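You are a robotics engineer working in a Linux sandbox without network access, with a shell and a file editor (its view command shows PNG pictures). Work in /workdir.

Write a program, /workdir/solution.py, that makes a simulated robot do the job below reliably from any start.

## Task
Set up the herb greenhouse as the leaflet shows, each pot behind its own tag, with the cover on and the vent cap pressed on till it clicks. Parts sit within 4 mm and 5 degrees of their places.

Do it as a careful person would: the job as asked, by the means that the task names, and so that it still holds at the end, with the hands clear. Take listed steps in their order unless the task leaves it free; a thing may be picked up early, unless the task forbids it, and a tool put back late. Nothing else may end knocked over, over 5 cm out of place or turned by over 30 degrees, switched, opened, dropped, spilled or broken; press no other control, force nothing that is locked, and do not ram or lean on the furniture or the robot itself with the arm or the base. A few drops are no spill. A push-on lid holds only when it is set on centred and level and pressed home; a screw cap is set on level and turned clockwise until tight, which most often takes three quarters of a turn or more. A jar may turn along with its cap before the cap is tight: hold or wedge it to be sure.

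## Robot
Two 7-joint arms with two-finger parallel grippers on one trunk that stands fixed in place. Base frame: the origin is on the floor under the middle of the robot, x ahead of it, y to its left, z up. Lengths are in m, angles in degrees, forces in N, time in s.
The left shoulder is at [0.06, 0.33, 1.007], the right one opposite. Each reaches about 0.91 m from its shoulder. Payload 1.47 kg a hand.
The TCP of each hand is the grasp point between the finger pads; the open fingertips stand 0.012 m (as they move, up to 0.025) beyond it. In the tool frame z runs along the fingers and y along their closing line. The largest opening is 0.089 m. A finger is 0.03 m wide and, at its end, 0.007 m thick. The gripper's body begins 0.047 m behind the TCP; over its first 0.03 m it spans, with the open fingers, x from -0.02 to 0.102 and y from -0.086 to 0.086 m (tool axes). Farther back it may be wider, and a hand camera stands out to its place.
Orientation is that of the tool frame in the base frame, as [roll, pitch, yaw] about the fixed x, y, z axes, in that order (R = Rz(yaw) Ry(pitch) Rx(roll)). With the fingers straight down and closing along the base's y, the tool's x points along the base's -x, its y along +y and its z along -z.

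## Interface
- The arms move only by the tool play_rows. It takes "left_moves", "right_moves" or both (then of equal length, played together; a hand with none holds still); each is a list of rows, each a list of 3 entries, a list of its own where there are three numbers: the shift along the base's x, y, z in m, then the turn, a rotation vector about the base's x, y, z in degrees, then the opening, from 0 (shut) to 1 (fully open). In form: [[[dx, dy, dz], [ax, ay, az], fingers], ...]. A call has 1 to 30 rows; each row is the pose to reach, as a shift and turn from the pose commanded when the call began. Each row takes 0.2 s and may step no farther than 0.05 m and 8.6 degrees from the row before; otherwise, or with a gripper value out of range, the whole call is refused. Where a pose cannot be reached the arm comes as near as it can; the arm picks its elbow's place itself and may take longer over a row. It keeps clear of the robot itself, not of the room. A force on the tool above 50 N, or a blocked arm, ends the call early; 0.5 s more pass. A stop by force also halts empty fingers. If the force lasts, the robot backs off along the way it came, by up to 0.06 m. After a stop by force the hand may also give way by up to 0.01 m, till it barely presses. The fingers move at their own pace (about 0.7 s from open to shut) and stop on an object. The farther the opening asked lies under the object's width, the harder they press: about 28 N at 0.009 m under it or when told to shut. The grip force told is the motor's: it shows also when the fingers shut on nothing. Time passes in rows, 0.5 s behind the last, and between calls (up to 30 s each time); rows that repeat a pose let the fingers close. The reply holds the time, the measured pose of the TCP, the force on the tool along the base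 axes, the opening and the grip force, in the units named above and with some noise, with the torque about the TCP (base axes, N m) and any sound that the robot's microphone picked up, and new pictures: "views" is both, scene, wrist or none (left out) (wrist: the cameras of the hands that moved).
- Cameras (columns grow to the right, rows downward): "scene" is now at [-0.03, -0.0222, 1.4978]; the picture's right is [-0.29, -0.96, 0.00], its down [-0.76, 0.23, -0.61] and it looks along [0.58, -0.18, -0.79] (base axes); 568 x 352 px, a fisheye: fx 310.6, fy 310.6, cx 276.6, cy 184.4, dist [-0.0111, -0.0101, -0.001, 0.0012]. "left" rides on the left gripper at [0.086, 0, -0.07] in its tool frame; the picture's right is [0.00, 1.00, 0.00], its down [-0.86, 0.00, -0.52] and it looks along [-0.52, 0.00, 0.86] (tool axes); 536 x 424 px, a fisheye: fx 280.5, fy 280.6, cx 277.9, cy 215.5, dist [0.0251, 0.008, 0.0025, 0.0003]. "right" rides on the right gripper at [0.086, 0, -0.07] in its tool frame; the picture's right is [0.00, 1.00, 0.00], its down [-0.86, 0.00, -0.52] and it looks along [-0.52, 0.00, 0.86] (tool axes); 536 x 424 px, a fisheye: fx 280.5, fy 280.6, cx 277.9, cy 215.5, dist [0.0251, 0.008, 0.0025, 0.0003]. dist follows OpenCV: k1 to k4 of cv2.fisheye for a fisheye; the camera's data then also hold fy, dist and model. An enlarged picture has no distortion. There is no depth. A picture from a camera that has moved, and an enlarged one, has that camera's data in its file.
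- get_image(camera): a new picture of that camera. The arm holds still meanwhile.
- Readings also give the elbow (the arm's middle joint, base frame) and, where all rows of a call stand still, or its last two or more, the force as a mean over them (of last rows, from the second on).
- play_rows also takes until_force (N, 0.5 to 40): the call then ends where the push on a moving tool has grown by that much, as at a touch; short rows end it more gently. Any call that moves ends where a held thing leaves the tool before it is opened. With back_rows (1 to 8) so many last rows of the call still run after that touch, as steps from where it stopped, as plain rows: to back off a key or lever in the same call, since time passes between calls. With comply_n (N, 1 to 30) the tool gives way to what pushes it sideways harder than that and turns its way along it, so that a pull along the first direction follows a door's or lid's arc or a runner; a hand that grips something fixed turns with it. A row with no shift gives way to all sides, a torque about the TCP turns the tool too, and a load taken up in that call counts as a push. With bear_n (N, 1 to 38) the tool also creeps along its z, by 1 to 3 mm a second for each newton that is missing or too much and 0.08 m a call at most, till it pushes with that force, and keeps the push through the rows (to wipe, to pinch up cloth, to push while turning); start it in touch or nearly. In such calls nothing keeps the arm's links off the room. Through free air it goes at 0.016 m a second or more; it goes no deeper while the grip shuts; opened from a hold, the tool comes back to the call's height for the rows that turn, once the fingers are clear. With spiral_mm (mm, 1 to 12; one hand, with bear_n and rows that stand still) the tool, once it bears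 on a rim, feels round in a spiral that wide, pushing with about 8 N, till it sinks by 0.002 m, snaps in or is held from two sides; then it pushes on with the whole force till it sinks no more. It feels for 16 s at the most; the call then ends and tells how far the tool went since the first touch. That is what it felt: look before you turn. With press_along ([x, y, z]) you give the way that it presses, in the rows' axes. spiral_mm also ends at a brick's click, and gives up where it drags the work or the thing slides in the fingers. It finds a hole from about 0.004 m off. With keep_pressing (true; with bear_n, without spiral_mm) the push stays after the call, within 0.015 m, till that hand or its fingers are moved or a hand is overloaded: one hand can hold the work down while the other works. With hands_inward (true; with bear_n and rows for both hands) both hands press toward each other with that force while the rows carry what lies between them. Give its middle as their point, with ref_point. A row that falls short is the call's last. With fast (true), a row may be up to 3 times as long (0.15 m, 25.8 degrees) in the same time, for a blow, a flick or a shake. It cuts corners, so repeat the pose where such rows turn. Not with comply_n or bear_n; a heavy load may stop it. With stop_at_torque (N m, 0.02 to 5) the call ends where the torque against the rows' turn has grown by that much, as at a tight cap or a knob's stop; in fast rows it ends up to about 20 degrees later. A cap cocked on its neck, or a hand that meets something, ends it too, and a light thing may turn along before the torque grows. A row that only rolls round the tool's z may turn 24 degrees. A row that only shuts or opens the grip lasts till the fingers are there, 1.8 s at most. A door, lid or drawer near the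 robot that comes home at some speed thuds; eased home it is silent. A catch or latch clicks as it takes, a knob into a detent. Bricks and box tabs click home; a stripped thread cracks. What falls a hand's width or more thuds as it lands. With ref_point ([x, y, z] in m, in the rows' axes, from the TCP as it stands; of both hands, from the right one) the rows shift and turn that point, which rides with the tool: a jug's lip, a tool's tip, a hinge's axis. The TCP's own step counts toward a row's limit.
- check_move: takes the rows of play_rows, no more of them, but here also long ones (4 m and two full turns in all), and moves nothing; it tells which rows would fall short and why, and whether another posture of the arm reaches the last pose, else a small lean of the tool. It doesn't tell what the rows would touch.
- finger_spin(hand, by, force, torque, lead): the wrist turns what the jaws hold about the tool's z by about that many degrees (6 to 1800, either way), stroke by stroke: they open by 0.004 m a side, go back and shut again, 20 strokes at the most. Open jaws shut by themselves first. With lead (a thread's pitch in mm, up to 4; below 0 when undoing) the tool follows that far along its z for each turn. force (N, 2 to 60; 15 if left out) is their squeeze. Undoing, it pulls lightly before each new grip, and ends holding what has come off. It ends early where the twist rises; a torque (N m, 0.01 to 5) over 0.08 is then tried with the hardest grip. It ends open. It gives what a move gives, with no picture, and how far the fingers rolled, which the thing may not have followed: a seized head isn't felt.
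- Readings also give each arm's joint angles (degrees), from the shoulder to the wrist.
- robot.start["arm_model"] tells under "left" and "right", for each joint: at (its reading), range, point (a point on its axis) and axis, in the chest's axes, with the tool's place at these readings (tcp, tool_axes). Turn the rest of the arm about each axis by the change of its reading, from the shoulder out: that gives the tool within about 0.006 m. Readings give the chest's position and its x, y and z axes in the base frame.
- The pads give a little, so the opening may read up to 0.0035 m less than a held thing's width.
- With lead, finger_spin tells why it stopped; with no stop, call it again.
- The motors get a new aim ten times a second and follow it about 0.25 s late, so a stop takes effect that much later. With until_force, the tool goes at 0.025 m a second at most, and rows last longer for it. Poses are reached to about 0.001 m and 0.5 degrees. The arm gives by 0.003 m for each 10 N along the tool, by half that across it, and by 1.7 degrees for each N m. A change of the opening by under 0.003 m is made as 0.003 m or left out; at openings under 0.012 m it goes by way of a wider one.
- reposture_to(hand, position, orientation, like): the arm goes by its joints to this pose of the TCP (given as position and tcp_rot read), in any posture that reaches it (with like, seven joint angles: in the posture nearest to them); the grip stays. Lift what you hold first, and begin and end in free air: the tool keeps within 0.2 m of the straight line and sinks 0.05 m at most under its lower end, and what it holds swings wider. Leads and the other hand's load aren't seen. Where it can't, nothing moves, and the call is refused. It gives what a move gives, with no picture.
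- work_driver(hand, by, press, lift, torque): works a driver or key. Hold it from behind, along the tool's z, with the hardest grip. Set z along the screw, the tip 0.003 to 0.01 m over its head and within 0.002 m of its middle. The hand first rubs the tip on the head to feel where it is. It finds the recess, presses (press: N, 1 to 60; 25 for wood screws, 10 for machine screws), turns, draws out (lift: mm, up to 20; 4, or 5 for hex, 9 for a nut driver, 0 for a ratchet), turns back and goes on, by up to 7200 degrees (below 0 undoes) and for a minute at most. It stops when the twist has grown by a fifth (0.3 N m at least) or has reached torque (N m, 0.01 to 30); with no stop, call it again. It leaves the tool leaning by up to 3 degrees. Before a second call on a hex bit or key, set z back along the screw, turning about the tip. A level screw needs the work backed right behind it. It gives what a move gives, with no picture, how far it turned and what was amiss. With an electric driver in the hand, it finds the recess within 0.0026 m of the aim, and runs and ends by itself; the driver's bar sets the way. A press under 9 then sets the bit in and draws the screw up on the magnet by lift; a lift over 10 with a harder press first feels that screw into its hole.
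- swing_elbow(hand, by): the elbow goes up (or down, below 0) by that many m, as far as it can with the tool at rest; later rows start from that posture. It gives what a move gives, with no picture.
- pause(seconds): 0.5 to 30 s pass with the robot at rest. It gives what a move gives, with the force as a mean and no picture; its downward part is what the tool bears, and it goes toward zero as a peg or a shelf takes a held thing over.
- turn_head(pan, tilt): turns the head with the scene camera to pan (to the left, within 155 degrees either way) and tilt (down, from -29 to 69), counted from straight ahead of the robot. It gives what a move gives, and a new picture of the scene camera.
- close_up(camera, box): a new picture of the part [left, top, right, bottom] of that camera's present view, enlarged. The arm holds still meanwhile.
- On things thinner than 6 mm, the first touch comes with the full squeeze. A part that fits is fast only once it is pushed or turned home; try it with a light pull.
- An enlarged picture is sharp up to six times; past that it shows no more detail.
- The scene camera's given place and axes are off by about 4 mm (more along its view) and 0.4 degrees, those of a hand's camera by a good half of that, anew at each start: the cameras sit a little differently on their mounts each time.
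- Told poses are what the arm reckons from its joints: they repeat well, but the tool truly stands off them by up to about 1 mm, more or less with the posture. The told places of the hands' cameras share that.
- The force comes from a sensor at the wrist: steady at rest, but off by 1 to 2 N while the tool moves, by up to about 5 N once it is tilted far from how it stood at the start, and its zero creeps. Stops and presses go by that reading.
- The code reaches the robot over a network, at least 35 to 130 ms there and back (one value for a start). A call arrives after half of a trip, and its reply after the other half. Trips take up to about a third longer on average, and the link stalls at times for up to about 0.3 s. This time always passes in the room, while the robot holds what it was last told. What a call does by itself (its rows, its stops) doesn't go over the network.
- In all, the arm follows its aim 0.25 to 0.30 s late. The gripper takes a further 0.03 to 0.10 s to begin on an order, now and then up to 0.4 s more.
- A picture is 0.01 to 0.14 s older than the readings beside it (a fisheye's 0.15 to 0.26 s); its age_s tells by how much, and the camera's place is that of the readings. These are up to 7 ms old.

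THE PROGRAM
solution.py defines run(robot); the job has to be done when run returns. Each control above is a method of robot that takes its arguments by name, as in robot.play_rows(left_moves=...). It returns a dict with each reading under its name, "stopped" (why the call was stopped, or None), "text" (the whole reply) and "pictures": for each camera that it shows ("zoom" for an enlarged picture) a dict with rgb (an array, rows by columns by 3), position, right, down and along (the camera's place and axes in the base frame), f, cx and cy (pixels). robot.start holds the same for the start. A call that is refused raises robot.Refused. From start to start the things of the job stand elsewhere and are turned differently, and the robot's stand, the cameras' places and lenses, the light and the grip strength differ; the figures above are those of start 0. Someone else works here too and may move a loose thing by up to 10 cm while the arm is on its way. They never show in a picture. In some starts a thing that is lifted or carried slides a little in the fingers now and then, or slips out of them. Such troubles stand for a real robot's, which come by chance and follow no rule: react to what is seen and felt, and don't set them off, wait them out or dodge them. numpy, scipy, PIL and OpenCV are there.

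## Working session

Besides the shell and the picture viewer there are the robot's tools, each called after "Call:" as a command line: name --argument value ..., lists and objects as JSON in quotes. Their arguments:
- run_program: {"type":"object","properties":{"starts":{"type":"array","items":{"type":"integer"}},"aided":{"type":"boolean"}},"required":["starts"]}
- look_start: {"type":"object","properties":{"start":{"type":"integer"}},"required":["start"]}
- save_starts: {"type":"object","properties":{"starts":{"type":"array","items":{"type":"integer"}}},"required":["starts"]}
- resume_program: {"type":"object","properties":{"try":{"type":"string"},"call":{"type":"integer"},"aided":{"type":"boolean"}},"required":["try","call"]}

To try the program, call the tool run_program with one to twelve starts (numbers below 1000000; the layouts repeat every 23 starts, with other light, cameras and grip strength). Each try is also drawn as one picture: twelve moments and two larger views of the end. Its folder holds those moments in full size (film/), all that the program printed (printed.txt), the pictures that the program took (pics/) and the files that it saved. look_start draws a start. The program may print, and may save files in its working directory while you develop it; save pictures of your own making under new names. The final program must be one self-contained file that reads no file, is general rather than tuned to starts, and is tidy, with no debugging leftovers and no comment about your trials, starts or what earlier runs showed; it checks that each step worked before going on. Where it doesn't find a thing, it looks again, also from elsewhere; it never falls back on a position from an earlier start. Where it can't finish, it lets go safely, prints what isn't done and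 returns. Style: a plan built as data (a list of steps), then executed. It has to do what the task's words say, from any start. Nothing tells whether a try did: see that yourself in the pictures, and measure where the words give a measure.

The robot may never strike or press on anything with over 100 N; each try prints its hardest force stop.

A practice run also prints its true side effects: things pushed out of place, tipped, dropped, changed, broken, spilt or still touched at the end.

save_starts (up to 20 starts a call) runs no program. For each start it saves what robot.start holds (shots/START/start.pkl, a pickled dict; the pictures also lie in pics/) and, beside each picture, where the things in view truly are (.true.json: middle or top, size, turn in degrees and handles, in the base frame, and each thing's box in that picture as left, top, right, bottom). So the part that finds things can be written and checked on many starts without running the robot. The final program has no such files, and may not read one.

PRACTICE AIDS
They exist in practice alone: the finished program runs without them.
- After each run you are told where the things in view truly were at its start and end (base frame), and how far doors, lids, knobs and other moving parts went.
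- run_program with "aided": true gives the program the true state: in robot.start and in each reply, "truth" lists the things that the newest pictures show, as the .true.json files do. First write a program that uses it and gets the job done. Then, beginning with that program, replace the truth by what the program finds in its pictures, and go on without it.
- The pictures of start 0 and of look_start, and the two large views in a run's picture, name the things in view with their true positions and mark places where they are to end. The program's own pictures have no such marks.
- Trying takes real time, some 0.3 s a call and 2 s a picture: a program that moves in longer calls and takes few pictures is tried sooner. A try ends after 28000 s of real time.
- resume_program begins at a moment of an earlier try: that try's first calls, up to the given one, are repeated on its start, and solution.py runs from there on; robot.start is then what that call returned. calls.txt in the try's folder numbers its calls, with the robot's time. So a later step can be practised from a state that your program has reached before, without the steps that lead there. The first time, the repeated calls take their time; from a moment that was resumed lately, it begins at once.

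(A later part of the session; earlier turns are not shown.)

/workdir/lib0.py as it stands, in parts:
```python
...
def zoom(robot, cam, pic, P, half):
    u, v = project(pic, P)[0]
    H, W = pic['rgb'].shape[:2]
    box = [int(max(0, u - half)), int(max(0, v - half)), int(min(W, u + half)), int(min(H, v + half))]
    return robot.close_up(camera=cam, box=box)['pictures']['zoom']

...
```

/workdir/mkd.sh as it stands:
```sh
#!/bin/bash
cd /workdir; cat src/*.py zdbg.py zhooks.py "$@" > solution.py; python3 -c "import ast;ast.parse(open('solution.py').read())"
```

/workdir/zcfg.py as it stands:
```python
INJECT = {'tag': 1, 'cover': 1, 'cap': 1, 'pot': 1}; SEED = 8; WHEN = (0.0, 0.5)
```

Call:
run_program --starts '[76,77,78,79,80,92,93,94]' --aided false

```text
start 76: the program ran to its end; ended at 552 s after 295 calls; force stops 0; side effects: none; picture: runs/041_start76/film.png
truly, at the start (base frame, m): herb trough middle [0.709, -0.002, 0.771], turned -100.0 degrees; pot deck middle [0.699, -0.239, 0.777], turned -1.0 degrees; basil pot middle [0.673, 0.243, 0.789], turned -89.0 degrees; basil tag middle [0.761, 0.345, 0.775], turned -89.0 degrees; chives pot middle [0.763, 0.245, 0.789], turned -39.0 degrees; chives tag middle [0.632, 0.342, 0.775], turned -89.0 degrees; sage pot middle [0.598, 0.236, 0.789], turned 26.0 degrees; sage tag middle [0.697, 0.344, 0.775], turned -89.0 degrees; clear cover middle [0.696, -0.37, 0.798], turned -1.0 degrees; vent cap middle [0.571, 0.341, 0.757], turned -89.0 degrees; right herb greenhouse board middle [0.697, -0.304, 0.751], turned -91.0 degrees
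truly, at the end (base frame, m): herb trough middle [0.709, -0.002, 0.771], turned -100.0 degrees; pot deck middle [0.709, -0.003, 0.805], turned -100.0 degrees; basil pot middle [0.737, 0.072, 0.793], turned -98.0 degrees; basil tag middle [0.688, 0.081, 0.807], turned -101.0 degrees; chives pot middle [0.724, -0.005, 0.793], turned -35.0 degrees; chives tag middle [0.674, 0.003, 0.807], turned -100.0 degrees; sage pot middle [0.708, -0.082, 0.793], turned 17.0 degrees; sage tag middle [0.66, -0.073, 0.807], turned -100.0 degrees; clear cover middle [0.71, -0.001, 0.842], turned 80.0 degrees; vent cap middle [0.71, -0.001, 0.889], turned -84.0 degrees
The greenhouse is set up.

start 77: the program ran to its end; ended at 487 s after 271 calls; force stops 0; side effects: none; picture: runs/041_start77/film.png
truly, at the start (base frame, m): herb trough middle [0.73, -0.014, 0.771], turned -85.0 degrees; pot deck middle [0.674, -0.248, 0.777], turned -1.0 degrees; basil pot middle [0.675, 0.24, 0.789], turned -90.0 degrees; basil tag middle [0.766, 0.34, 0.775], turned -90.0 degrees; chives pot middle [0.765, 0.24, 0.789], turned -40.0 degrees; chives tag middle [0.636, 0.34, 0.775], turned -90.0 degrees; sage pot middle [0.567, 0.224, 0.789], turned -36.0 degrees; sage tag middle [0.701, 0.34, 0.775], turned -90.0 degrees; clear cover middle [0.671, -0.379, 0.798], turned -1.0 degrees; vent cap middle [0.575, 0.34, 0.757], turned -90.0 degrees; right herb greenhouse board middle [0.672, -0.313, 0.751], turned -91.0 degrees
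truly, at the end (base frame, m): herb trough middle [0.73, -0.014, 0.771], turned -85.0 degrees; pot deck middle [0.731, -0.013, 0.805], turned -85.0 degrees; basil pot middle [0.739, 0.065, 0.793], turned -84.0 degrees; basil tag middle [0.689, 0.062, 0.807], turned -85.0 degrees; chives pot middle [0.745, -0.012, 0.793], turned -38.0 degrees; chives tag middle [0.695, -0.016, 0.807], turned -85.0 degrees; sage pot middle [0.751, -0.089, 0.793], turned -47.0 degrees; sage tag middle [0.702, -0.094, 0.807], turned -85.0 degrees; clear cover middle [0.729, -0.013, 0.842], turned 95.0 degrees; vent cap middle [0.729, -0.013, 0.889], turned -53.0 degrees; right herb greenhouse board middle [0.672, -0.313, 0.751], turned -91.0 degrees
The greenhouse is set up.

start 78: the program ran to its end; ended at 458 s after 257 calls; force stops 0; side effects: none; picture: runs/041_start78/film.png
truly, at the start (base frame, m): herb trough middle [0.725, 0.092, 0.771], turned -82.0 degrees; pot deck middle [0.693, -0.152, 0.777], turned 2.0 degrees; basil pot middle [0.669, 0.338, 0.789], turned -88.0 degrees; basil tag middle [0.755, 0.441, 0.775], turned -88.0 degrees; chives pot middle [0.771, 0.329, 0.789], turned -146.0 degrees; chives tag middle [0.625, 0.436, 0.775], turned -88.0 degrees; sage pot middle [0.579, 0.334, 0.789], turned 12.0 degrees; sage tag middle [0.69, 0.439, 0.775], turned -88.0 degrees; clear cover middle [0.698, -0.283, 0.798], turned 2.0 degrees; vent cap middle [0.575, 0.418, 0.757], turned -61.0 degrees; right herb greenhouse board middle [0.695, -0.217, 0.751], turned -88.0 degrees
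truly, at the end (base frame, m): herb trough middle [0.725, 0.092, 0.771], turned -82.0 degrees; pot deck middle [0.725, 0.092, 0.805], turned -82.0 degrees; basil pot middle [0.728, 0.171, 0.793], turned -97.0 degrees; basil tag middle [0.678, 0.164, 0.807], turned -82.0 degrees; chives pot middle [0.739, 0.094, 0.793], turned -154.0 degrees; chives tag middle [0.69, 0.087, 0.807], turned -82.0 degrees; sage pot middle [0.749, 0.017, 0.793], turned 22.0 degrees; sage tag middle [0.7, 0.009, 0.807], turned -82.0 degrees; clear cover middle [0.725, 0.093, 0.842], turned 98.0 degrees; vent cap middle [0.725, 0.093, 0.889], turned -113.0 degrees; left herb greenhouse board middle [0.682, 0.383, 0.758], turned -88.0 degrees
The greenhouse is set up.

start 79: the program ran to its end; ended at 453 s after 255 calls; force stops 0; side effects: none; picture: runs/041_start79/film.png
truly, at the start (base frame, m): herb trough middle [0.718, -0.049, 0.771], turned -105.0 degrees; pot deck middle [0.699, -0.315, 0.777], turned -5.0 degrees; basil pot middle [0.675, 0.19, 0.789], turned -90.0 degrees; basil tag middle [0.765, 0.29, 0.775], turned -90.0 degrees; chives pot middle [0.779, 0.205, 0.789], turned 24.0 degrees; chives tag middle [0.635, 0.29, 0.775], turned -90.0 degrees; sage pot middle [0.585, 0.19, 0.789], turned 10.0 degrees; sage tag middle [0.7, 0.29, 0.775], turned -90.0 degrees; clear cover middle [0.689, -0.445, 0.798], turned -5.0 degrees; vent cap middle [0.581, 0.278, 0.757], turned -159.0 degrees; right herb greenhouse board middle [0.694, -0.38, 0.751], turned -95.0 degrees
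truly, at the end (base frame, m): herb trough middle [0.718, -0.049, 0.771], turned -105.0 degrees; pot deck middle [0.719, -0.05, 0.805], turned -105.0 degrees; basil pot middle [0.753, 0.023, 0.793], turned -89.0 degrees; basil tag middle [0.705, 0.035, 0.807], turned -105.0 degrees; chives pot middle [0.733, -0.054, 0.793], turned 21.0 degrees; chives tag middle [0.684, -0.04, 0.807], turned -105.0 degrees; sage pot middle [0.712, -0.129, 0.793], turned 13.0 degrees; sage tag middle [0.664, -0.115, 0.807], turned -105.0 degrees; clear cover middle [0.719, -0.05, 0.842], turned 75.0 degrees; vent cap middle [0.719, -0.05, 0.889], turned -160.0 degrees; right herb greenhouse board middle [0.694, -0.38, 0.751], turned -95.0 degrees
The greenhouse is set up.

start 80: the program ran to its end; ended at 433 s after 240 calls; force stops 0; side effects: none; picture: runs/041_start80/film.png
truly, at the start (base frame, m): herb trough middle [0.719, 0.108, 0.771], turned -98.0 degrees; pot deck middle [0.676, -0.139, 0.777], turned 1.0 degrees; basil pot middle [0.673, 0.341, 0.789], turned -89.0 degrees; basil tag middle [0.762, 0.443, 0.775], turned -89.0 degrees; chives pot middle [0.763, 0.343, 0.789], turned -39.0 degrees; chives tag middle [0.632, 0.441, 0.775], turned -89.0 degrees; sage pot middle [0.583, 0.331, 0.789], turned 7.0 degrees; sage tag middle [0.697, 0.442, 0.775], turned -89.0 degrees; clear cover middle [0.678, -0.27, 0.798], turned 1.0 degrees; vent cap middle [0.571, 0.44, 0.757], turned -89.0 degrees; left herb greenhouse board middle [0.687, 0.387, 0.758], turned -89.0 degrees
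truly, at the end (base frame, m): herb trough middle [0.719, 0.108, 0.771], turned -98.0 degrees; pot deck middle [0.72, 0.108, 0.805], turned -98.0 degrees; basil pot middle [0.745, 0.184, 0.793], turned -98.0 degrees; basil tag middle [0.695, 0.19, 0.807], turned -98.0 degrees; chives pot middle [0.733, 0.107, 0.793], turned -34.0 degrees; chives tag middle [0.685, 0.113, 0.807], turned -98.0 degrees; sage pot middle [0.722, 0.029, 0.793], turned -13.0 degrees; sage tag middle [0.674, 0.036, 0.807], turned -98.0 degrees; clear cover middle [0.72, 0.11, 0.842], turned 82.0 degrees; vent cap middle [0.72, 0.11, 0.889], turned -81.0 degrees; left herb greenhouse board middle [0.687, 0.387, 0.758], turned -89.0 degrees
The greenhouse is set up.

start 92: the program ran to its end; ended at 440 s after 244 calls; force stops 0; side effects: none; picture: runs/041_start92/film.png
truly, at the start (base frame, m): herb trough middle [0.725, 0.005, 0.771], turned -96.0 degrees; pot deck middle [0.669, -0.237, 0.777], turned 2.0 degrees; basil pot middle [0.675, 0.24, 0.789], turned -90.0 degrees; basil tag middle [0.766, 0.34, 0.775], turned -90.0 degrees; chives pot middle [0.765, 0.24, 0.789], turned -40.0 degrees; chives tag middle [0.636, 0.34, 0.775], turned -90.0 degrees; sage pot middle [0.565, 0.239, 0.789], turned -156.0 degrees; sage tag middle [0.701, 0.34, 0.775], turned -90.0 degrees; clear cover middle [0.675, -0.368, 0.798], turned 2.0 degrees; vent cap middle [0.575, 0.34, 0.757], turned -90.0 degrees; right herb greenhouse board middle [0.672, -0.302, 0.751], turned -88.0 degrees
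truly, at the end (base frame, m): herb trough middle [0.725, 0.005, 0.771], turned -96.0 degrees; pot deck middle [0.726, 0.006, 0.805], turned -96.0 degrees; basil pot middle [0.749, 0.082, 0.793], turned -80.0 degrees; basil tag middle [0.699, 0.087, 0.807], turned -96.0 degrees; chives pot middle [0.74, 0.005, 0.793], turned -47.0 degrees; chives tag middle [0.691, 0.01, 0.807], turned -97.0 degrees; sage pot middle [0.732, -0.072, 0.793], turned -161.0 degrees; sage tag middle [0.683, -0.067, 0.807], turned -96.0 degrees; clear cover middle [0.727, 0.007, 0.842], turned 84.0 degrees; vent cap middle [0.727, 0.007, 0.889], turned -79.0 degrees; right herb greenhouse board middle [0.672, -0.302, 0.751], turned -88.0 degrees
The greenhouse is set up.

start 93: the program ran to its end; ended at 454 s after 246 calls; force stops 0; side effects: none; picture: runs/041_start93/film.png
truly, at the start (base frame, m): herb trough middle [0.714, 0.098, 0.771], turned -86.0 degrees; pot deck middle [0.705, -0.159, 0.777], turned 0.0 degrees; basil pot middle [0.665, 0.344, 0.789], turned -92.0 degrees; basil tag middle [0.76, 0.44, 0.775], turned -92.0 degrees; chives pot middle [0.755, 0.34, 0.789], turned -42.0 degrees; chives tag middle [0.63, 0.445, 0.775], turned -92.0 degrees; sage pot middle [0.576, 0.347, 0.789], turned 8.0 degrees; sage tag middle [0.695, 0.443, 0.775], turned -92.0 degrees; clear cover middle [0.706, -0.29, 0.798], turned 0.0 degrees; vent cap middle [0.569, 0.447, 0.757], turned -92.0 degrees; right herb greenhouse board middle [0.706, -0.224, 0.751], turned -90.0 degrees
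truly, at the end (base frame, m): herb trough middle [0.714, 0.098, 0.771], turned -86.0 degrees; pot deck middle [0.714, 0.098, 0.805], turned -86.0 degrees; basil pot middle [0.723, 0.177, 0.793], turned -89.0 degrees; basil tag middle [0.673, 0.174, 0.807], turned -86.0 degrees; chives pot middle [0.729, 0.1, 0.793], turned -39.0 degrees; chives tag middle [0.679, 0.096, 0.807], turned -86.0 degrees; sage pot middle [0.735, 0.021, 0.793], turned 13.0 degrees; sage tag middle [0.685, 0.017, 0.807], turned -86.0 degrees; clear cover middle [0.714, 0.099, 0.843], turned 94.0 degrees; vent cap middle [0.714, 0.099, 0.889], turned -89.0 degrees; left herb greenhouse board middle [0.682, 0.388, 0.758], turned -92.0 degrees
The greenhouse is set up.

start 94: the program ran to its end; ended at 464 s after 248 calls; force stops 0; side effects: none; picture: runs/041_start94/film.png
truly, at the start (base frame, m): herb trough middle [0.693, 0.056, 0.771], turned -100.0 degrees; pot deck middle [0.706, -0.203, 0.777], turned -2.0 degrees; basil pot middle [0.675, 0.29, 0.789], turned -90.0 degrees; basil tag middle [0.765, 0.39, 0.775], turned -90.0 degrees; chives pot middle [0.76, 0.275, 0.789], turned -4.0 degrees; chives tag middle [0.635, 0.39, 0.775], turned -90.0 degrees; sage pot middle [0.585, 0.29, 0.789], turned 10.0 degrees; sage tag middle [0.7, 0.39, 0.775], turned -90.0 degrees; clear cover middle [0.702, -0.334, 0.798], turned -2.0 degrees; vent cap middle [0.575, 0.39, 0.757], turned -90.0 degrees; right herb greenhouse board middle [0.704, -0.268, 0.751], turned -92.0 degrees
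truly, at the end (base frame, m): herb trough middle [0.693, 0.055, 0.771], turned -100.0 degrees; pot deck middle [0.693, 0.055, 0.805], turned -100.0 degrees; basil pot middle [0.721, 0.13, 0.793], turned -84.0 degrees; basil tag middle [0.671, 0.138, 0.807], turned -100.0 degrees; chives pot middle [0.707, 0.054, 0.793], turned 0.0 degrees; chives tag middle [0.658, 0.061, 0.807], turned -100.0 degrees; sage pot middle [0.694, -0.024, 0.793], turned -9.0 degrees; sage tag middle [0.645, -0.015, 0.807], turned -100.0 degrees; clear cover middle [0.693, 0.057, 0.842], turned 80.0 degrees; vent cap middle [0.693, 0.057, 0.889], turned -67.0 degrees; left herb greenhouse board middle [0.69, 0.335, 0.758], turned -90.0 degrees
The greenhouse is set up.
```

```bash
cd /workdir && cp -r src old/src9 && cp solution.py old/solution_041.py; ls runs/041_start80 runs/041_start80/film
```

```text
runs/041_start80:
calls.txt
film
film.png
pics
printed.txt
solution.py

runs/041_start80/film:
00_0s.png
01_28s.png
02_47s.png
03_76s.png
04_96s.png
05_122s.png
06_151s.png
07_195s.png
08_232s.png
09_296s.png
10_351s.png
11_433s.png
```

View /workdir/runs/041_start80/film.png

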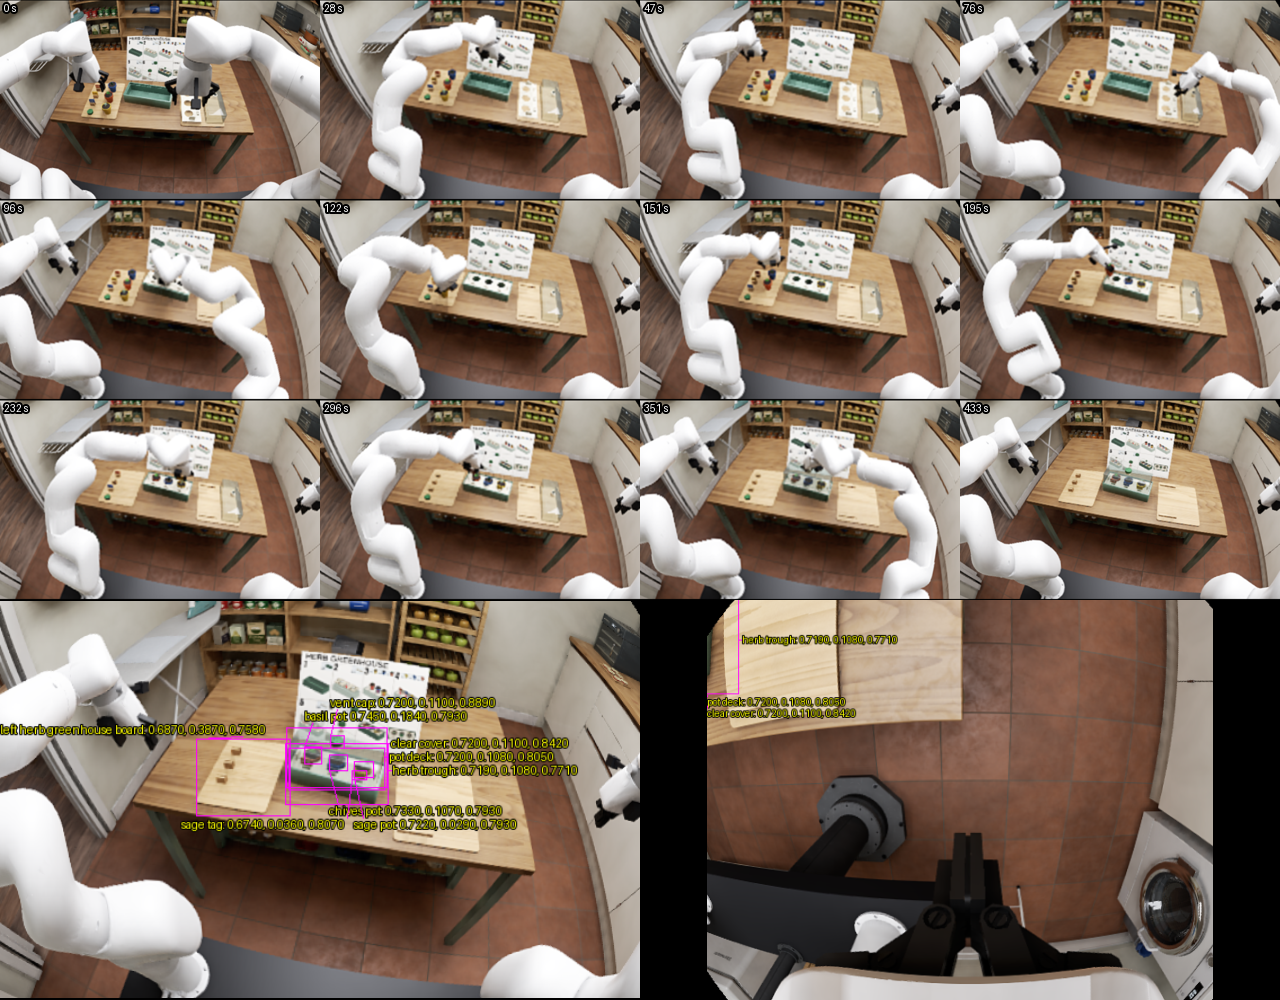

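```bash
cd /workdir && ls runs/041_start80/pics | head -24; python3 - <<'E'
from PIL import Image
import glob
fs=sorted(glob.glob('/workdir/runs/041_start80/pics/*zoom.png'))
im=Image.open(fs[4]); print(fs[4],im.size); im.resize((int(im.size[0]*1100/im.size[1]),1100),Image.LANCZOS).save('/workdir/tmp/leaf.png')
E
```

```text
000_left.json
000_left.png
000_right.json
000_right.png
000_scene.json
000_scene.png
004_scene.json
004_scene.png
005_zoom.json
005_zoom.png
006_zoom.json
006_zoom.png
007_zoom.json
007_zoom.png
008_zoom.json
008_zoom.png
009_scene.json
009_scene.png
010_zoom.json
010_zoom.png
012_left.json
012_left.png
013_left.json
013_left.png
/workdir/runs/041_start80/pics/010_zoom.png (568, 568)
```

View /workdir/tmp/leaf.png

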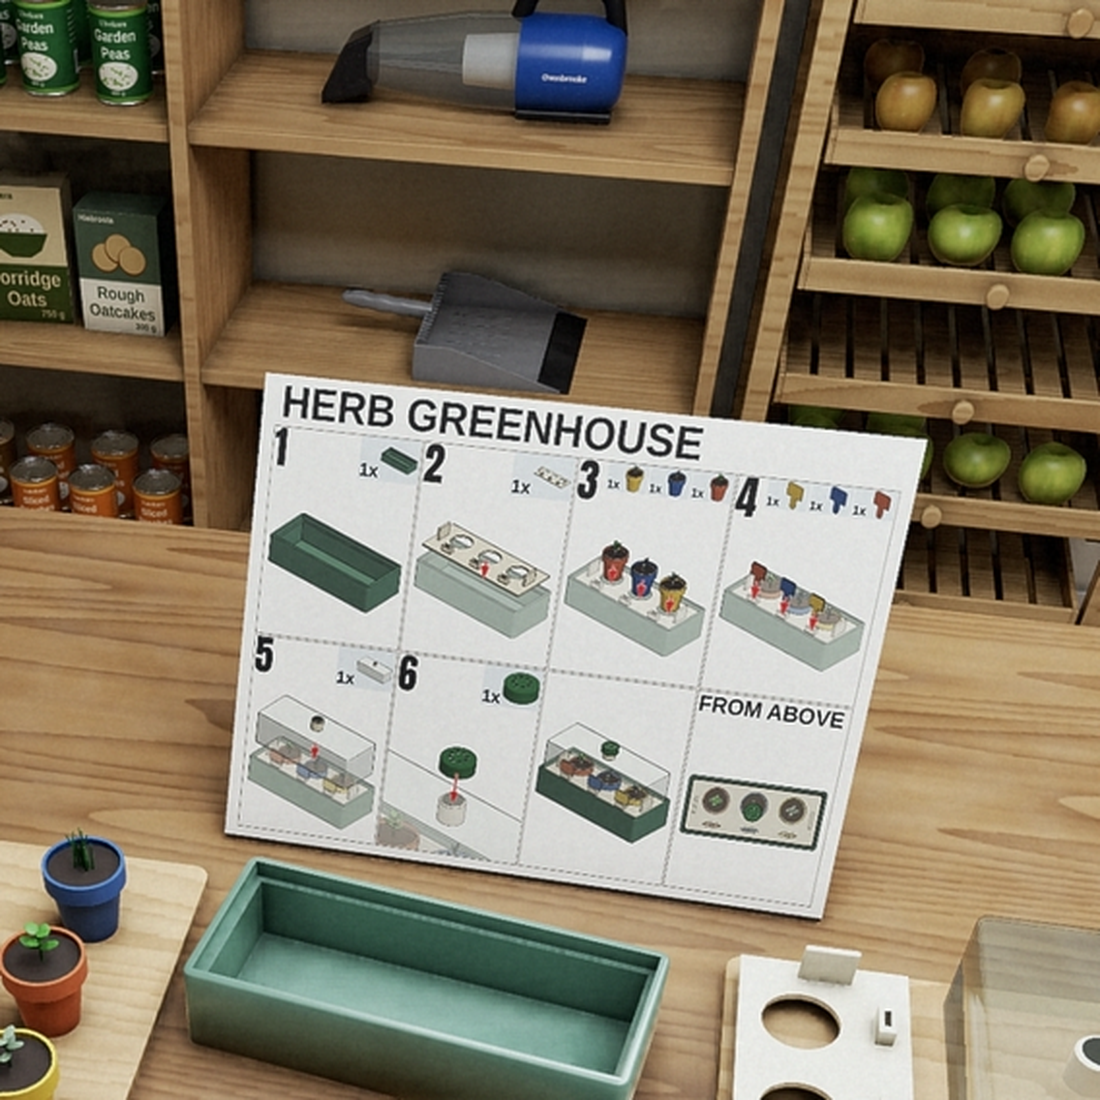

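```bash
cd /workdir && echo "INJECT = {'tag': 1, 'cover': 1, 'cap': 1, 'pot': 1, 'deck': 1}; SEED = 9; WHEN = (0.0, 0.7)" > zcfg.py && ./mkd.sh zcfg.py zinj.py
```

```text
(no output)
```

Call:
run_program --starts '[57,73,95,96,97,98]' --aided true

```text
start 57: the program ran to its end; ended at 1025 s after 497 calls; force stops 0; side effects: none; picture: runs/042_start57/film.png
truly, at the start (base frame, m): herb trough middle [0.719, 0.108, 0.771], turned -98.0 degrees; pot deck middle [0.676, -0.139, 0.777], turned 1.0 degrees; basil pot middle [0.673, 0.341, 0.789], turned -89.0 degrees; basil tag middle [0.762, 0.443, 0.775], turned -89.0 degrees; chives pot middle [0.763, 0.343, 0.789], turned -39.0 degrees; chives tag middle [0.632, 0.441, 0.775], turned -89.0 degrees; sage pot middle [0.583, 0.331, 0.789], turned 7.0 degrees; sage tag middle [0.697, 0.442, 0.775], turned -89.0 degrees; clear cover middle [0.678, -0.27, 0.798], turned 1.0 degrees; vent cap middle [0.571, 0.44, 0.757], turned -89.0 degrees; right herb greenhouse board middle [0.677, -0.204, 0.751], turned -89.0 degrees
truly, at the end (base frame, m): herb trough middle [0.719, 0.108, 0.771], turned -98.0 degrees; pot deck middle [0.719, 0.108, 0.805], turned -98.0 degrees; basil pot middle [0.744, 0.183, 0.793], turned -120.0 degrees; basil tag middle [0.694, 0.19, 0.807], turned -97.0 degrees; chives pot middle [0.734, 0.106, 0.793], turned -179.0 degrees; chives tag middle [0.683, 0.113, 0.807], turned -98.0 degrees; sage pot middle [0.722, 0.029, 0.793], turned -7.0 degrees; sage tag middle [0.673, 0.035, 0.807], turned -98.0 degrees; clear cover middle [0.718, 0.109, 0.842], turned 82.0 degrees; vent cap middle [0.718, 0.109, 0.889], turned -65.0 degrees; left herb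 greenhouse board middle [0.687, 0.387, 0.758], turned -89.0 degrees
lay the deck in the trough: (injected) deck dropped
hang the sage pot in its hole: (injected) sage pot dropped
hang the chives pot in its hole: (injected) chives pot dropped
hang the basil pot in its hole: (injected) basil pot dropped
stick the sage tag in its slot: (injected) sage tag dropped
stick the chives tag in its slot: (injected) chives tag dropped
stick the basil tag in its slot: (injected) basil tag dropped
stick the basil tag in its slot: the fingers did not close on the basil tag
put the cover on: (injected) cover dropped
set the cap on the vent: (injected) cap dropped
The greenhouse is set up.
calls 497 time 1025.2

start 73: the program ran to its end; ended at 1284 s after 594 calls; force stops 0; side effects: none; picture: runs/042_start73/film.png
truly, at the start (base frame, m): herb trough middle [0.704, -0.011, 0.771], turned -91.0 degrees; pot deck middle [0.701, -0.259, 0.777], turned -7.0 degrees; basil pot middle [0.682, 0.243, 0.789], turned -85.0 degrees; basil tag middle [0.764, 0.35, 0.775], turned -85.0 degrees; chives pot middle [0.771, 0.25, 0.789], turned -35.0 degrees; chives tag middle [0.634, 0.339, 0.775], turned -85.0 degrees; sage pot middle [0.577, 0.226, 0.789], turned 135.0 degrees; sage tag middle [0.699, 0.345, 0.775], turned -85.0 degrees; clear cover middle [0.685, -0.389, 0.798], turned -7.0 degrees; vent cap middle [0.574, 0.335, 0.757], turned -85.0 degrees; right herb greenhouse board middle [0.693, -0.324, 0.751], turned -97.0 degrees; left herb greenhouse board middle [0.693, 0.289, 0.758], turned -85.0 degrees
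truly, at the end (base frame, m): herb trough middle [0.704, -0.012, 0.771], turned -91.0 degrees; pot deck middle [0.705, -0.011, 0.805], turned -91.0 degrees; basil pot middle [0.72, 0.066, 0.793], turned -53.0 degrees; basil tag middle [0.67, 0.066, 0.807], turned 89.0 degrees; chives pot middle [0.718, -0.012, 0.793], turned -166.0 degrees; chives tag middle [0.669, -0.012, 0.807], turned -91.0 degrees; sage pot middle [0.718, -0.089, 0.793], turned 117.0 degrees; sage tag middle [0.668, -0.09, 0.807], turned 89.0 degrees; clear cover middle [0.705, -0.01, 0.842], turned 89.0 degrees; vent cap middle [0.705, -0.01, 0.889], turned -142.0 degrees; right herb greenhouse board middle [0.693, -0.324, 0.751], turned -97.0 degrees
lay the deck in the trough: (injected) deck dropped
hang the sage pot in its hole: the sage pot is no longer where it was
hang the sage pot in its hole: (injected) sage pot dropped
hang the chives pot in its hole: the chives pot slipped out of the fingers
hang the chives pot in its hole: (injected) chives pot dropped
hang the chives pot in its hole: the chives pot can't be laid so that it can be put in
hang the basil pot in its hole: (injected) basil pot dropped
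stick the sage tag in its slot: (injected) sage tag dropped
stick the chives tag in its slot: (injected) chives tag dropped
stick the basil tag in its slot: (injected) basil tag dropped
put the cover on: (injected) cover dropped
put the cover on: the cover slipped out of the fingers
set the cap on the vent: (injected) cap dropped
The greenhouse is set up.
calls 594 time 1283.5

start 95: the program ran to its end; ended at 1295 s after 551 calls; force stops 0; side effects: none; picture: runs/042_start95/film.png
truly, at the start (base frame, m): herb trough middle [0.696, -0.007, 0.771], turned -101.0 degrees; pot deck middle [0.676, -0.257, 0.777], turned 4.0 degrees; basil pot middle [0.677, 0.241, 0.789], turned -92.0 degrees; basil tag middle [0.771, 0.338, 0.775], turned -92.0 degrees; chives pot middle [0.767, 0.238, 0.789], turned -42.0 degrees; chives tag middle [0.641, 0.342, 0.775], turned -92.0 degrees; sage pot middle [0.587, 0.244, 0.789], turned 8.0 degrees; sage tag middle [0.706, 0.34, 0.775], turned -92.0 degrees; clear cover middle [0.684, -0.388, 0.798], turned 4.0 degrees; vent cap middle [0.58, 0.344, 0.757], turned -92.0 degrees; right herb greenhouse board middle [0.68, -0.322, 0.751], turned -86.0 degrees
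truly, at the end (base frame, m): herb trough middle [0.695, -0.007, 0.771], turned -101.0 degrees; pot deck middle [0.696, -0.007, 0.805], turned -101.0 degrees; basil pot middle [0.725, 0.068, 0.793], turned -173.0 degrees; basil tag middle [0.769, 0.342, 0.775], turned -92.0 degrees; chives pot middle [0.708, 0.159, 0.766], turned -84.0 degrees; chives tag middle [0.64, 0.346, 0.775], turned -92.0 degrees; sage pot middle [0.695, -0.085, 0.793], turned 4.0 degrees; sage tag middle [0.705, 0.344, 0.775], turned -92.0 degrees; clear cover middle [0.684, -0.388, 0.798], turned 4.0 degrees; vent cap middle [0.58, 0.348, 0.757], turned -92.0 degrees; right herb greenhouse board middle [0.68, -0.322, 0.751], turned -86.0 degrees
lay the deck in the trough: (injected) deck dropped
hang the sage pot in its hole: (injected) sage pot dropped
hang the chives pot in its hole: (injected) chives pot dropped
hang the chives pot in its hole: the chives pot can't be laid so that it can be put in
hang the chives pot in its hole: the chives pot can't be laid so that it can be put in
hang the chives pot in its hole: the chives pot can't be laid so that it can be put in
hang the basil pot in its hole: (injected) basil pot dropped
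look over the pots: no hand can get at the chives pot
look over the pots: no hand can get at the chives pot
look over the pots: no hand can get at the chives pot
look over the pots: no hand can get at the chives pot
look over the pots: no hand can get at the chives pot
look over the pots: no hand can get at the chives pot
look over the pots: no hand can get at the chives pot
look over the pots: no hand can get at the chives pot
look over the pots: the fingers met something over the chives pot
Not done: look over the pots; stick the sage tag in its slot; stick the chives tag in its slot; stick the basil tag in its slot; look over the pots and tags; put the cover on; set the cap on the vent; press the cap till it clicks
calls 551 time 1294.8

start 96: the program ran to its end; ended at 1258 s after 602 calls; force stops 0; side effects: hp pot2 on the floor; picture: runs/042_start96/film.png
truly, at the start (base frame, m): herb trough middle [0.704, -0.011, 0.771], turned -91.0 degrees; pot deck middle [0.701, -0.259, 0.777], turned -7.0 degrees; basil pot middle [0.682, 0.243, 0.789], turned -85.0 degrees; basil tag middle [0.764, 0.35, 0.775], turned -85.0 degrees; chives pot middle [0.771, 0.25, 0.789], turned -35.0 degrees; chives tag middle [0.634, 0.339, 0.775], turned -85.0 degrees; sage pot middle [0.577, 0.226, 0.789], turned 135.0 degrees; sage tag middle [0.699, 0.345, 0.775], turned -85.0 degrees; clear cover middle [0.685, -0.389, 0.798], turned -7.0 degrees; vent cap middle [0.574, 0.335, 0.757], turned -85.0 degrees; right herb greenhouse board middle [0.693, -0.324, 0.751], turned -97.0 degrees
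truly, at the end (base frame, m): herb trough middle [0.704, -0.011, 0.771], turned -91.0 degrees; pot deck middle [0.705, -0.011, 0.805], turned -91.0 degrees; basil pot middle [0.721, 0.068, 0.793], turned -64.0 degrees; basil tag middle [0.764, 0.35, 0.775], turned -85.0 degrees; chives pot middle [0.719, -0.01, 0.793], turned -62.0 degrees; chives tag middle [0.634, 0.339, 0.775], turned -85.0 degrees; sage pot middle [0.685, -0.282, 0.026], turned -159.0 degrees; sage tag middle [0.699, 0.345, 0.775], turned -85.0 degrees; clear cover middle [0.685, -0.389, 0.798], turned -7.0 degrees; vent cap middle [0.574, 0.335, 0.757], turned -85.0 degrees; right herb greenhouse board middle [0.693, -0.324, 0.751], turned -97.0 degrees
lay the deck in the trough: (injected) deck dropped
hang the sage pot in its hole: (injected) sage pot dropped
hang the sage pot in its hole: the sage pot is nowhere to be seen
hang the sage pot in its hole: the sage pot is nowhere to be seen
hang the sage pot in its hole: the sage pot is nowhere to be seen
hang the chives pot in its hole: (injected) chives pot dropped
hang the basil pot in its hole: (injected) basil pot dropped
look over the pots: the sage pot is nowhere to be seen
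look over the pots: the sage pot is nowhere to be seen
look over the pots: the sage pot is nowhere to be seen
look over the pots: the sage pot is nowhere to be seen
look over the pots: the sage pot is nowhere to be seen
look over the pots: the sage pot is nowhere to be seen
look over the pots: the sage pot is nowhere to be seen
look over the pots: the sage pot is nowhere to be seen
look over the pots: the sage pot is nowhere to be seen
Not done: look over the pots; stick the sage tag in its slot; stick the chives tag in its slot; stick the basil tag in its slot; look over the pots and tags; put the cover on; set the cap on the vent; press the cap till it clicks
calls 602 time 1258.0

start 97: the program ran to its end; ended at 932 s after 464 calls; force stops 0; side effects: none; picture: runs/042_start97/film.png
truly, at the start (base frame, m): herb trough middle [0.706, 0.112, 0.771], turned -84.0 degrees; pot deck middle [0.696, -0.153, 0.777], turned -3.0 degrees; basil pot middle [0.675, 0.34, 0.789], turned -90.0 degrees; basil tag middle [0.765, 0.44, 0.775], turned -90.0 degrees; chives pot middle [0.75, 0.338, 0.789], turned -91.0 degrees; chives tag middle [0.635, 0.44, 0.775], turned -90.0 degrees; sage pot middle [0.585, 0.34, 0.789], turned 10.0 degrees; sage tag middle [0.7, 0.44, 0.775], turned -90.0 degrees; clear cover middle [0.69, -0.284, 0.798], turned -3.0 degrees; vent cap middle [0.575, 0.44, 0.757], turned -90.0 degrees; left herb greenhouse board middle [0.69, 0.385, 0.758], turned -90.0 degrees; right herb greenhouse board middle [0.693, -0.218, 0.751], turned -93.0 degrees
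truly, at the end (base frame, m): herb trough middle [0.706, 0.112, 0.771], turned -84.0 degrees; pot deck middle [0.707, 0.112, 0.805], turned -84.0 degrees; basil pot middle [0.713, 0.191, 0.793], turned -174.0 degrees; basil tag middle [0.662, 0.186, 0.807], turned -84.0 degrees; chives pot middle [0.721, 0.115, 0.793], turned -169.0 degrees; chives tag middle [0.67, 0.108, 0.807], turned 96.0 degrees; sage pot middle [0.73, 0.037, 0.793], turned 33.0 degrees; sage tag middle [0.68, 0.031, 0.807], turned -84.0 degrees; clear cover middle [0.707, 0.112, 0.842], turned 96.0 degrees; vent cap middle [0.707, 0.112, 0.889], turned -101.0 degrees; left herb greenhouse board middle [0.69, 0.385, 0.758], turned -90.0 degrees
lay the deck in the trough: (injected) deck dropped
hang the sage pot in its hole: (injected) sage pot dropped
hang the chives pot in its hole: (injected) chives pot dropped
hang the chives pot in its hole: the chives pot slipped out of the fingers
hang the basil pot in its hole: (injected) basil pot dropped
stick the sage tag in its slot: (injected) sage tag dropped
stick the chives tag in its slot: (injected) chives tag dropped
stick the chives tag in its slot: the chives tag slipped out of the fingers
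stick the basil tag in its slot: (injected) basil tag dropped
put the cover on: (injected) cover dropped
set the cap on the vent: (injected) cap dropped
The greenhouse is set up.
calls 464 time 931.5

start 98: the program ran to its end; ended at 1339 s after 608 calls; force stops 0; side effects: none; picture: runs/042_start98/film.png
truly, at the start (base frame, m): herb trough middle [0.696, -0.005, 0.771], turned -91.0 degrees; pot deck middle [0.669, -0.236, 0.777], turned 2.0 degrees; basil pot middle [0.675, 0.24, 0.789], turned -90.0 degrees; basil tag middle [0.766, 0.34, 0.775], turned -90.0 degrees; chives pot middle [0.765, 0.24, 0.789], turned -40.0 degrees; chives tag middle [0.636, 0.34, 0.775], turned -90.0 degrees; sage pot middle [0.601, 0.229, 0.789], turned 81.0 degrees; sage tag middle [0.701, 0.34, 0.775], turned -90.0 degrees; clear cover middle [0.674, -0.367, 0.798], turned 2.0 degrees; vent cap middle [0.575, 0.34, 0.757], turned -90.0 degrees
truly, at the end (base frame, m): herb trough middle [0.696, -0.005, 0.771], turned -91.0 degrees; pot deck middle [0.695, -0.004, 0.805], turned -91.0 degrees; basil pot middle [0.711, 0.075, 0.793], turned -87.0 degrees; basil tag middle [0.66, 0.074, 0.807], turned -91.0 degrees; chives pot middle [0.71, -0.004, 0.793], turned 3.0 degrees; chives tag middle [0.659, -0.003, 0.807], turned -91.0 degrees; sage pot middle [0.709, -0.082, 0.793], turned -117.0 degrees; sage tag middle [0.658, -0.082, 0.807], turned -91.0 degrees; clear cover middle [0.697, -0.003, 0.842], turned 89.0 degrees; vent cap middle [0.697, -0.003, 0.889], turned -74.0 degrees; right herb greenhouse board middle [0.671, -0.301, 0.751], turned -88.0 degrees
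lay the deck in the trough: (injected) deck dropped
hang the sage pot in its hole: (injected) sage pot dropped
hang the chives pot in its hole: (injected) chives pot dropped
hang the basil pot in its hole: (injected) basil pot dropped
hang the basil pot in its hole: the fingers met something over the basil pot
hang the basil pot in its hole: the basil pot can't be laid so that it can be put in
stick the sage tag in its slot: (injected) sage tag dropped
stick the chives tag in its slot: (injected) chives tag dropped
stick the basil tag in its slot: (injected) basil tag dropped
stick the basil tag in its slot: the basil tag slipped out of the fingers
put the cover on: (injected) cover dropped
set the cap on the vent: (injected) cap dropped
The greenhouse is set up.
calls 608 time 1338.9
```

```bash
cd /workdir; for s in 95 73 98; do echo == $s; grep "TAKE\|DRAG\|SET DOWN\|TROUBLE in put\|INJECT\|closer " runs/042_start$s/log.txt | grep -v "tag\|cover\|cap\|deck" | cut -c1-150 | sed 's/| err.*//' | awk -v s=$s '(s==95 && NR>5 && NR<34) || (s==73 && NR>6 && NR<34) || (s==98 && NR>10 && NR<36)'; done
```

```text
== 95
[113 233.9]  TAKE chives pot seat 0.26 l [-60.  25.   0.   0.] -> [710.2  -8.6 753.7] y4.4 t0.0
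[118 244.3]  INJECT DROP chives pot 8 27
[119 247.4]  TROUBLE in put (injected) chives pot dropped
[128 260.9]  closer chives pot 0.79 rest 3 [744.5 153.6 759.9] y-72.5 t77.2 
[128 260.9]  DRAG chives pot drag 4.20 l (-44.155521766707245, 25) -> [779.1 173.6 759.9] y-10.1 t77.2 shift [34.6 20.   0. ]
[141 297.8]  closer chives pot 0.71 rest 3 [742.4 152.  759.8] y73.2 t76.9 
[141 297.8]  DRAG chives pot drag 4.20 l (-14.260948206133046, 25) -> [722.4 186.6 759.8] y-26.1 t76.9 shift [-20.   34.6   0. ]
[154 333.9]  closer chives pot 0.85 rest 3 [723.8 157.2 759.4] y-73.5 t77.9 
[154 333.9]  DRAG chives pot drag 4.20 l (-44.5186490222566, 25) -> [758.4 177.2 759.4] y-51.2 t77.9 shift [34.6 20.   0. ]
[167 365.9]  closer chives pot 0.77 rest 3 [720.6 154.5 760.6] y-58.1 t77.6 
[167 365.9]  DRAG chives pot drag 4.27 l (-44.634116849549294, 25) -> [700.6 189.2 760.6] y-58.1 t77.6 shift [-20.   34.6   0. ]
[180 400.0]  closer chives pot 0.74 rest 3 [702.2 160.1 759.9] y-44.9 t77.9 
[180 400.0]  DRAG chives pot drag 4.20 l (-74.94447531565251, 25) -> [736.8 180.1 759.9] y-44.9 t77.9 shift [34.6 20.   0. ]
[187 424.9]  TROUBLE in put the chives pot can't be laid so that it can be put in
[196 438.5]  closer chives pot 0.75 rest 3 [702.6 156.9 760.5] y-55.8 t79.2 
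[196 438.5]  DRAG chives pot drag 5.20 l (-75.04705727513834, 25) -> [722.6 191.5 760.5] y-55.8 t79.2 shift [20.  34.6  0. ]
[209 471.4]  closer chives pot 0.72 rest 3 [703.3 155.4 760.4] y54.4 t78.4 
[209 471.4]  DRAG chives pot drag 5.43 l (-44.53189484869515, 25) -> [668.6 175.4 760.4] y-51.1 t78.4 shift [-34.6  20.    0. ]
[222 502.6]  closer chives pot 0.78 rest 4 [692.5 161.9 761.7] y-67.0 t79.6 
[222 502.6]  DRAG chives pot drag 5.76 l (-74.96681236606278, 25) -> [672.5 196.5 761.7] y-67.0 t79.6 shift [-20.   34.6   0. ]
[235 536.1]  closer chives pot 0.79 rest 3 [692.7 161.2 759.9] y28.2 t76.8 
[235 536.1]  DRAG chives pot drag 5.94 l (-74.6531730790214, 25) -> [732.7 161.2 759.9] y-66.7 t76.8 shift [40.  0.  0.]
[248 571.5]  closer chives pot 0.74 rest 3 [694.7 161.7 760.1] y50.8 t78.3 
[248 571.5]  DRAG chives pot drag 6.45 l (-75.1950245608872, 25) -> [714.7 196.3 760.1] y-76.4 t78.3 shift [20.  34.6  0. ]
[255 595.7]  TROUBLE in put the chives pot can't be laid so that it can be put in
[264 608.9]  closer chives pot 0.79 rest 3 [694.6 161.4 759.2] y-45.0 t77.9 
[264 608.9]  DRAG chives pot drag 6.54 l (-44.66267952678652, 25) -> [659.9 181.4 759.2] y-73.3 t77.9 shift [-34.6  20.    0. ]
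[277 640.8]  closer chives pot 0.74 rest 3 [679.2 163.1 760.5] y-27.9 t76.8 
== 73
[ 96 195.9]  closer sage pot 1.00 rest 0 [611.9 191.7 750.4] y0.0 t0.0 
[ 96 195.9]  TAKE sage pot seat 0.87 r [60.  25.   0.   0.3] -> [717.8 -89.9 753.7] y-15.8 t0.0
[116 238.6]  TAKE chives pot seat 0.25 l [-30.  25.   0.   0.] -> [719.4 -11.  753.7] y-0.8 t0.0
[121 248.0]  TROUBLE in put the chives pot slipped out of the fingers
[130 261.4]  closer chives pot 1.00 rest 0 [770.3 250.9 748. ] y0.0 t0.0 
[130 261.4]  TAKE chives pot seat 0.25 l [-30.  25.   0.   0.] -> [718.6 -10.2 753.7] y-0.9 t0.0
[135 272.1]  INJECT DROP chives pot 13 29
[136 276.1]  TROUBLE in put (injected) chives pot dropped
[145 288.8]  closer chives pot 0.68 rest 3 [693.4 147.2 758.4] y27.1 t78.1 
[145 288.8]  DRAG chives pot drag 4.20 l (-74.38285870806953, 25) -> [728.  167.2 758.4] y-29.9 t78.1 shift [34.6 20.   0. ]
[158 325.8]  closer chives pot 0.82 rest 3 [701.3 149.5 758.4] y-9.4 t79.0 
[158 325.8]  DRAG chives pot drag 4.35 l (-44.114005902657674, 25) -> [666.6 169.5 758.4] y-49.1 t79.0 shift [-34.6  20.    0. ]
[171 361.0]  closer chives pot 0.77 rest 3 [669.7 146.2 757.9] y5.1 t79.0 
[171 361.0]  DRAG chives pot drag 4.22 l (-75.09581327498074, 25) -> [704.3 166.2 757.9] y-41.7 t79.0 shift [34.6 20.   0. ]
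[184 398.4]  closer chives pot 0.83 rest 3 [666.4 148.4 758.8] y50.1 t78.9 
[184 398.4]  DRAG chives pot drag 4.48 l (-74.83591952763703, 25) -> [631.7 168.4 758.8] y-50.7 t78.9 shift [-34.6  20.    0. ]
[197 434.9]  closer chives pot 0.79 rest 3 [645.3 147.4 757.3] y-6.7 t77.8 
[197 434.9]  DRAG chives pot drag 4.22 l (-45.81661580555382, 15) -> [679.9 167.4 757.3] y-46.1 t77.8 shift [34.6 20.   0. ]
[204 462.5]  TROUBLE in put the chives pot can't be laid so that it can be put in
[213 474.6]  closer chives pot 0.87 rest 3 [645.6 149.9 758.6] y-22.0 t78.5 
[213 474.6]  DRAG chives pot drag 4.33 l (-15.31102991409089, 5) -> [610.9 169.9 758.6] y-52.6 t78.5 shift [-34.6  20.    0. ]
[226 508.0]  closer chives pot 0.79 rest 3 [627.9 145.3 758. ] y-35.1 t78.5 
[226 508.0]  DRAG chives pot drag 5.28 l (-16.014834111763925, 5) -> [593.3 165.3 758. ] y-56.0 t78.5 shift [-34.6  20.    0. ]
[239 542.1]  closer chives pot 0.84 rest 3 [612.2 149.1 761.9] y-25.2 t82.6 
[239 542.1]  TAKE chives pot aside 1.85 l [ 8.4 10.  -5.  -0.3] -> [556.4  28.1 756.8] y10.0 t77.0
[244 569.5]  SET DOWN [556.4  28.1 756.8] y10.0 t77.0
[254 590.5]  closer chives pot 0.75 rest 3 [555.3  29.1 757.4] y32.9 t77.1 
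== 98
[133 288.3]  TROUBLE in put (injected) chives pot dropped
[142 301.2]  closer chives pot 0.85 rest 6 [734.6 169.9 749.6] y-58.7 t9.1 
[142 301.2]  TAKE chives pot seat 0.57 l [-89.1  15.    0.6   0. ] -> [710.8  -4.9 753.7] y44.4 t0.0
[159 336.0]  TAKE basil pot seat 0.38 l [-45.  25.   0.   0.] -> [710.3  72.3 753.7] y-0.6 t0.0
[164 345.7]  INJECT DROP basil pot 9 19
[165 348.9]  TROUBLE in put (injected) basil pot dropped
[174 361.4]  closer basil pot 0.74 rest 4 [686.5 152.7 758.9] y13.5 t67.4 
[174 361.4]  DRAG basil pot drag 4.20 l (-74.76921308688662, 15) -> [706.5 187.3 758.9] y-21.7 t67.4 shift [20.  34.6  0. ]
[187 406.3]  closer basil pot 0.60 rest 4 [683.  153.  758.1] y39.7 t68.4 
[187 406.3]  DRAG basil pot drag 4.27 l (-74.38558944047459, 25) -> [648.4 173.  758.1] y-31.6 t68.4 shift [-34.6  20.    0. ]
[200 444.1]  closer basil pot 0.67 rest 4 [678.2 155.3 758.8] y71.5 t68.2 
[200 444.1]  DRAG basil pot drag 4.98 l (-74.82329803223885, 15) -> [712.9 175.3 758.8] y-40.8 t68.2 shift [34.6 20.   0. ]
[213 488.7]  closer basil pot 0.66 rest 3 [671.5 157.7 759.1] y37.5 t65.7 
[213 488.7]  TAKE basil pot aside 2.91 l [-197.8  -20.    40.3    0.3] -> [617.9 261.3 766.9] y-51.3 t77.0
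[217 520.6]  TROUBLE in put the fingers met something over the basil pot
[227 538.8]  closer basil pot 0.58 rest 3 [670.7 157.3 759.2] y30.4 t69.0 
[227 538.8]  DRAG basil pot drag 5.20 l (-74.92439006702628, 25) -> [650.7 191.9 759.2] y-40.8 t69.0 shift [-20.   34.6   0. ]
[240 582.8]  closer basil pot 0.60 rest 3 [654.9 158.  758.2] y-4.0 t68.8 
[240 582.8]  DRAG basil pot drag 4.24 l (-75.3310397800185, 5) -> [689.6 178.  758.2] y-37.8 t68.8 shift [34.6 20.   0. ]
[253 624.2]  closer basil pot 0.70 rest 3 [648.5 156.5 758.6] y58.4 t67.1 
[253 624.2]  DRAG basil pot drag 4.20 l (-45.42093909288815, 15) -> [628.5 191.1 758.6] y-34.4 t67.1 shift [-20.   34.6   0. ]
[266 665.1]  closer basil pot 0.75 rest 3 [636.  158.4 759.6] y3.6 t69.5 
[266 665.1]  DRAG basil pot drag 4.98 l (-45.403271139738884, 15) -> [601.4 178.4 759.6] y-33.8 t69.5 shift [-34.6  20.    0. ]
[279 703.0]  closer basil pot 0.71 rest 7 [606.4 157.9 758. ] y-18.7 t68.9 
[279 703.0]  TAKE basil pot aside 1.35 l [ 1.6 10.  -8.3 -0.3] -> [562.5 229.2 766.9] y0.0 t77.0
```

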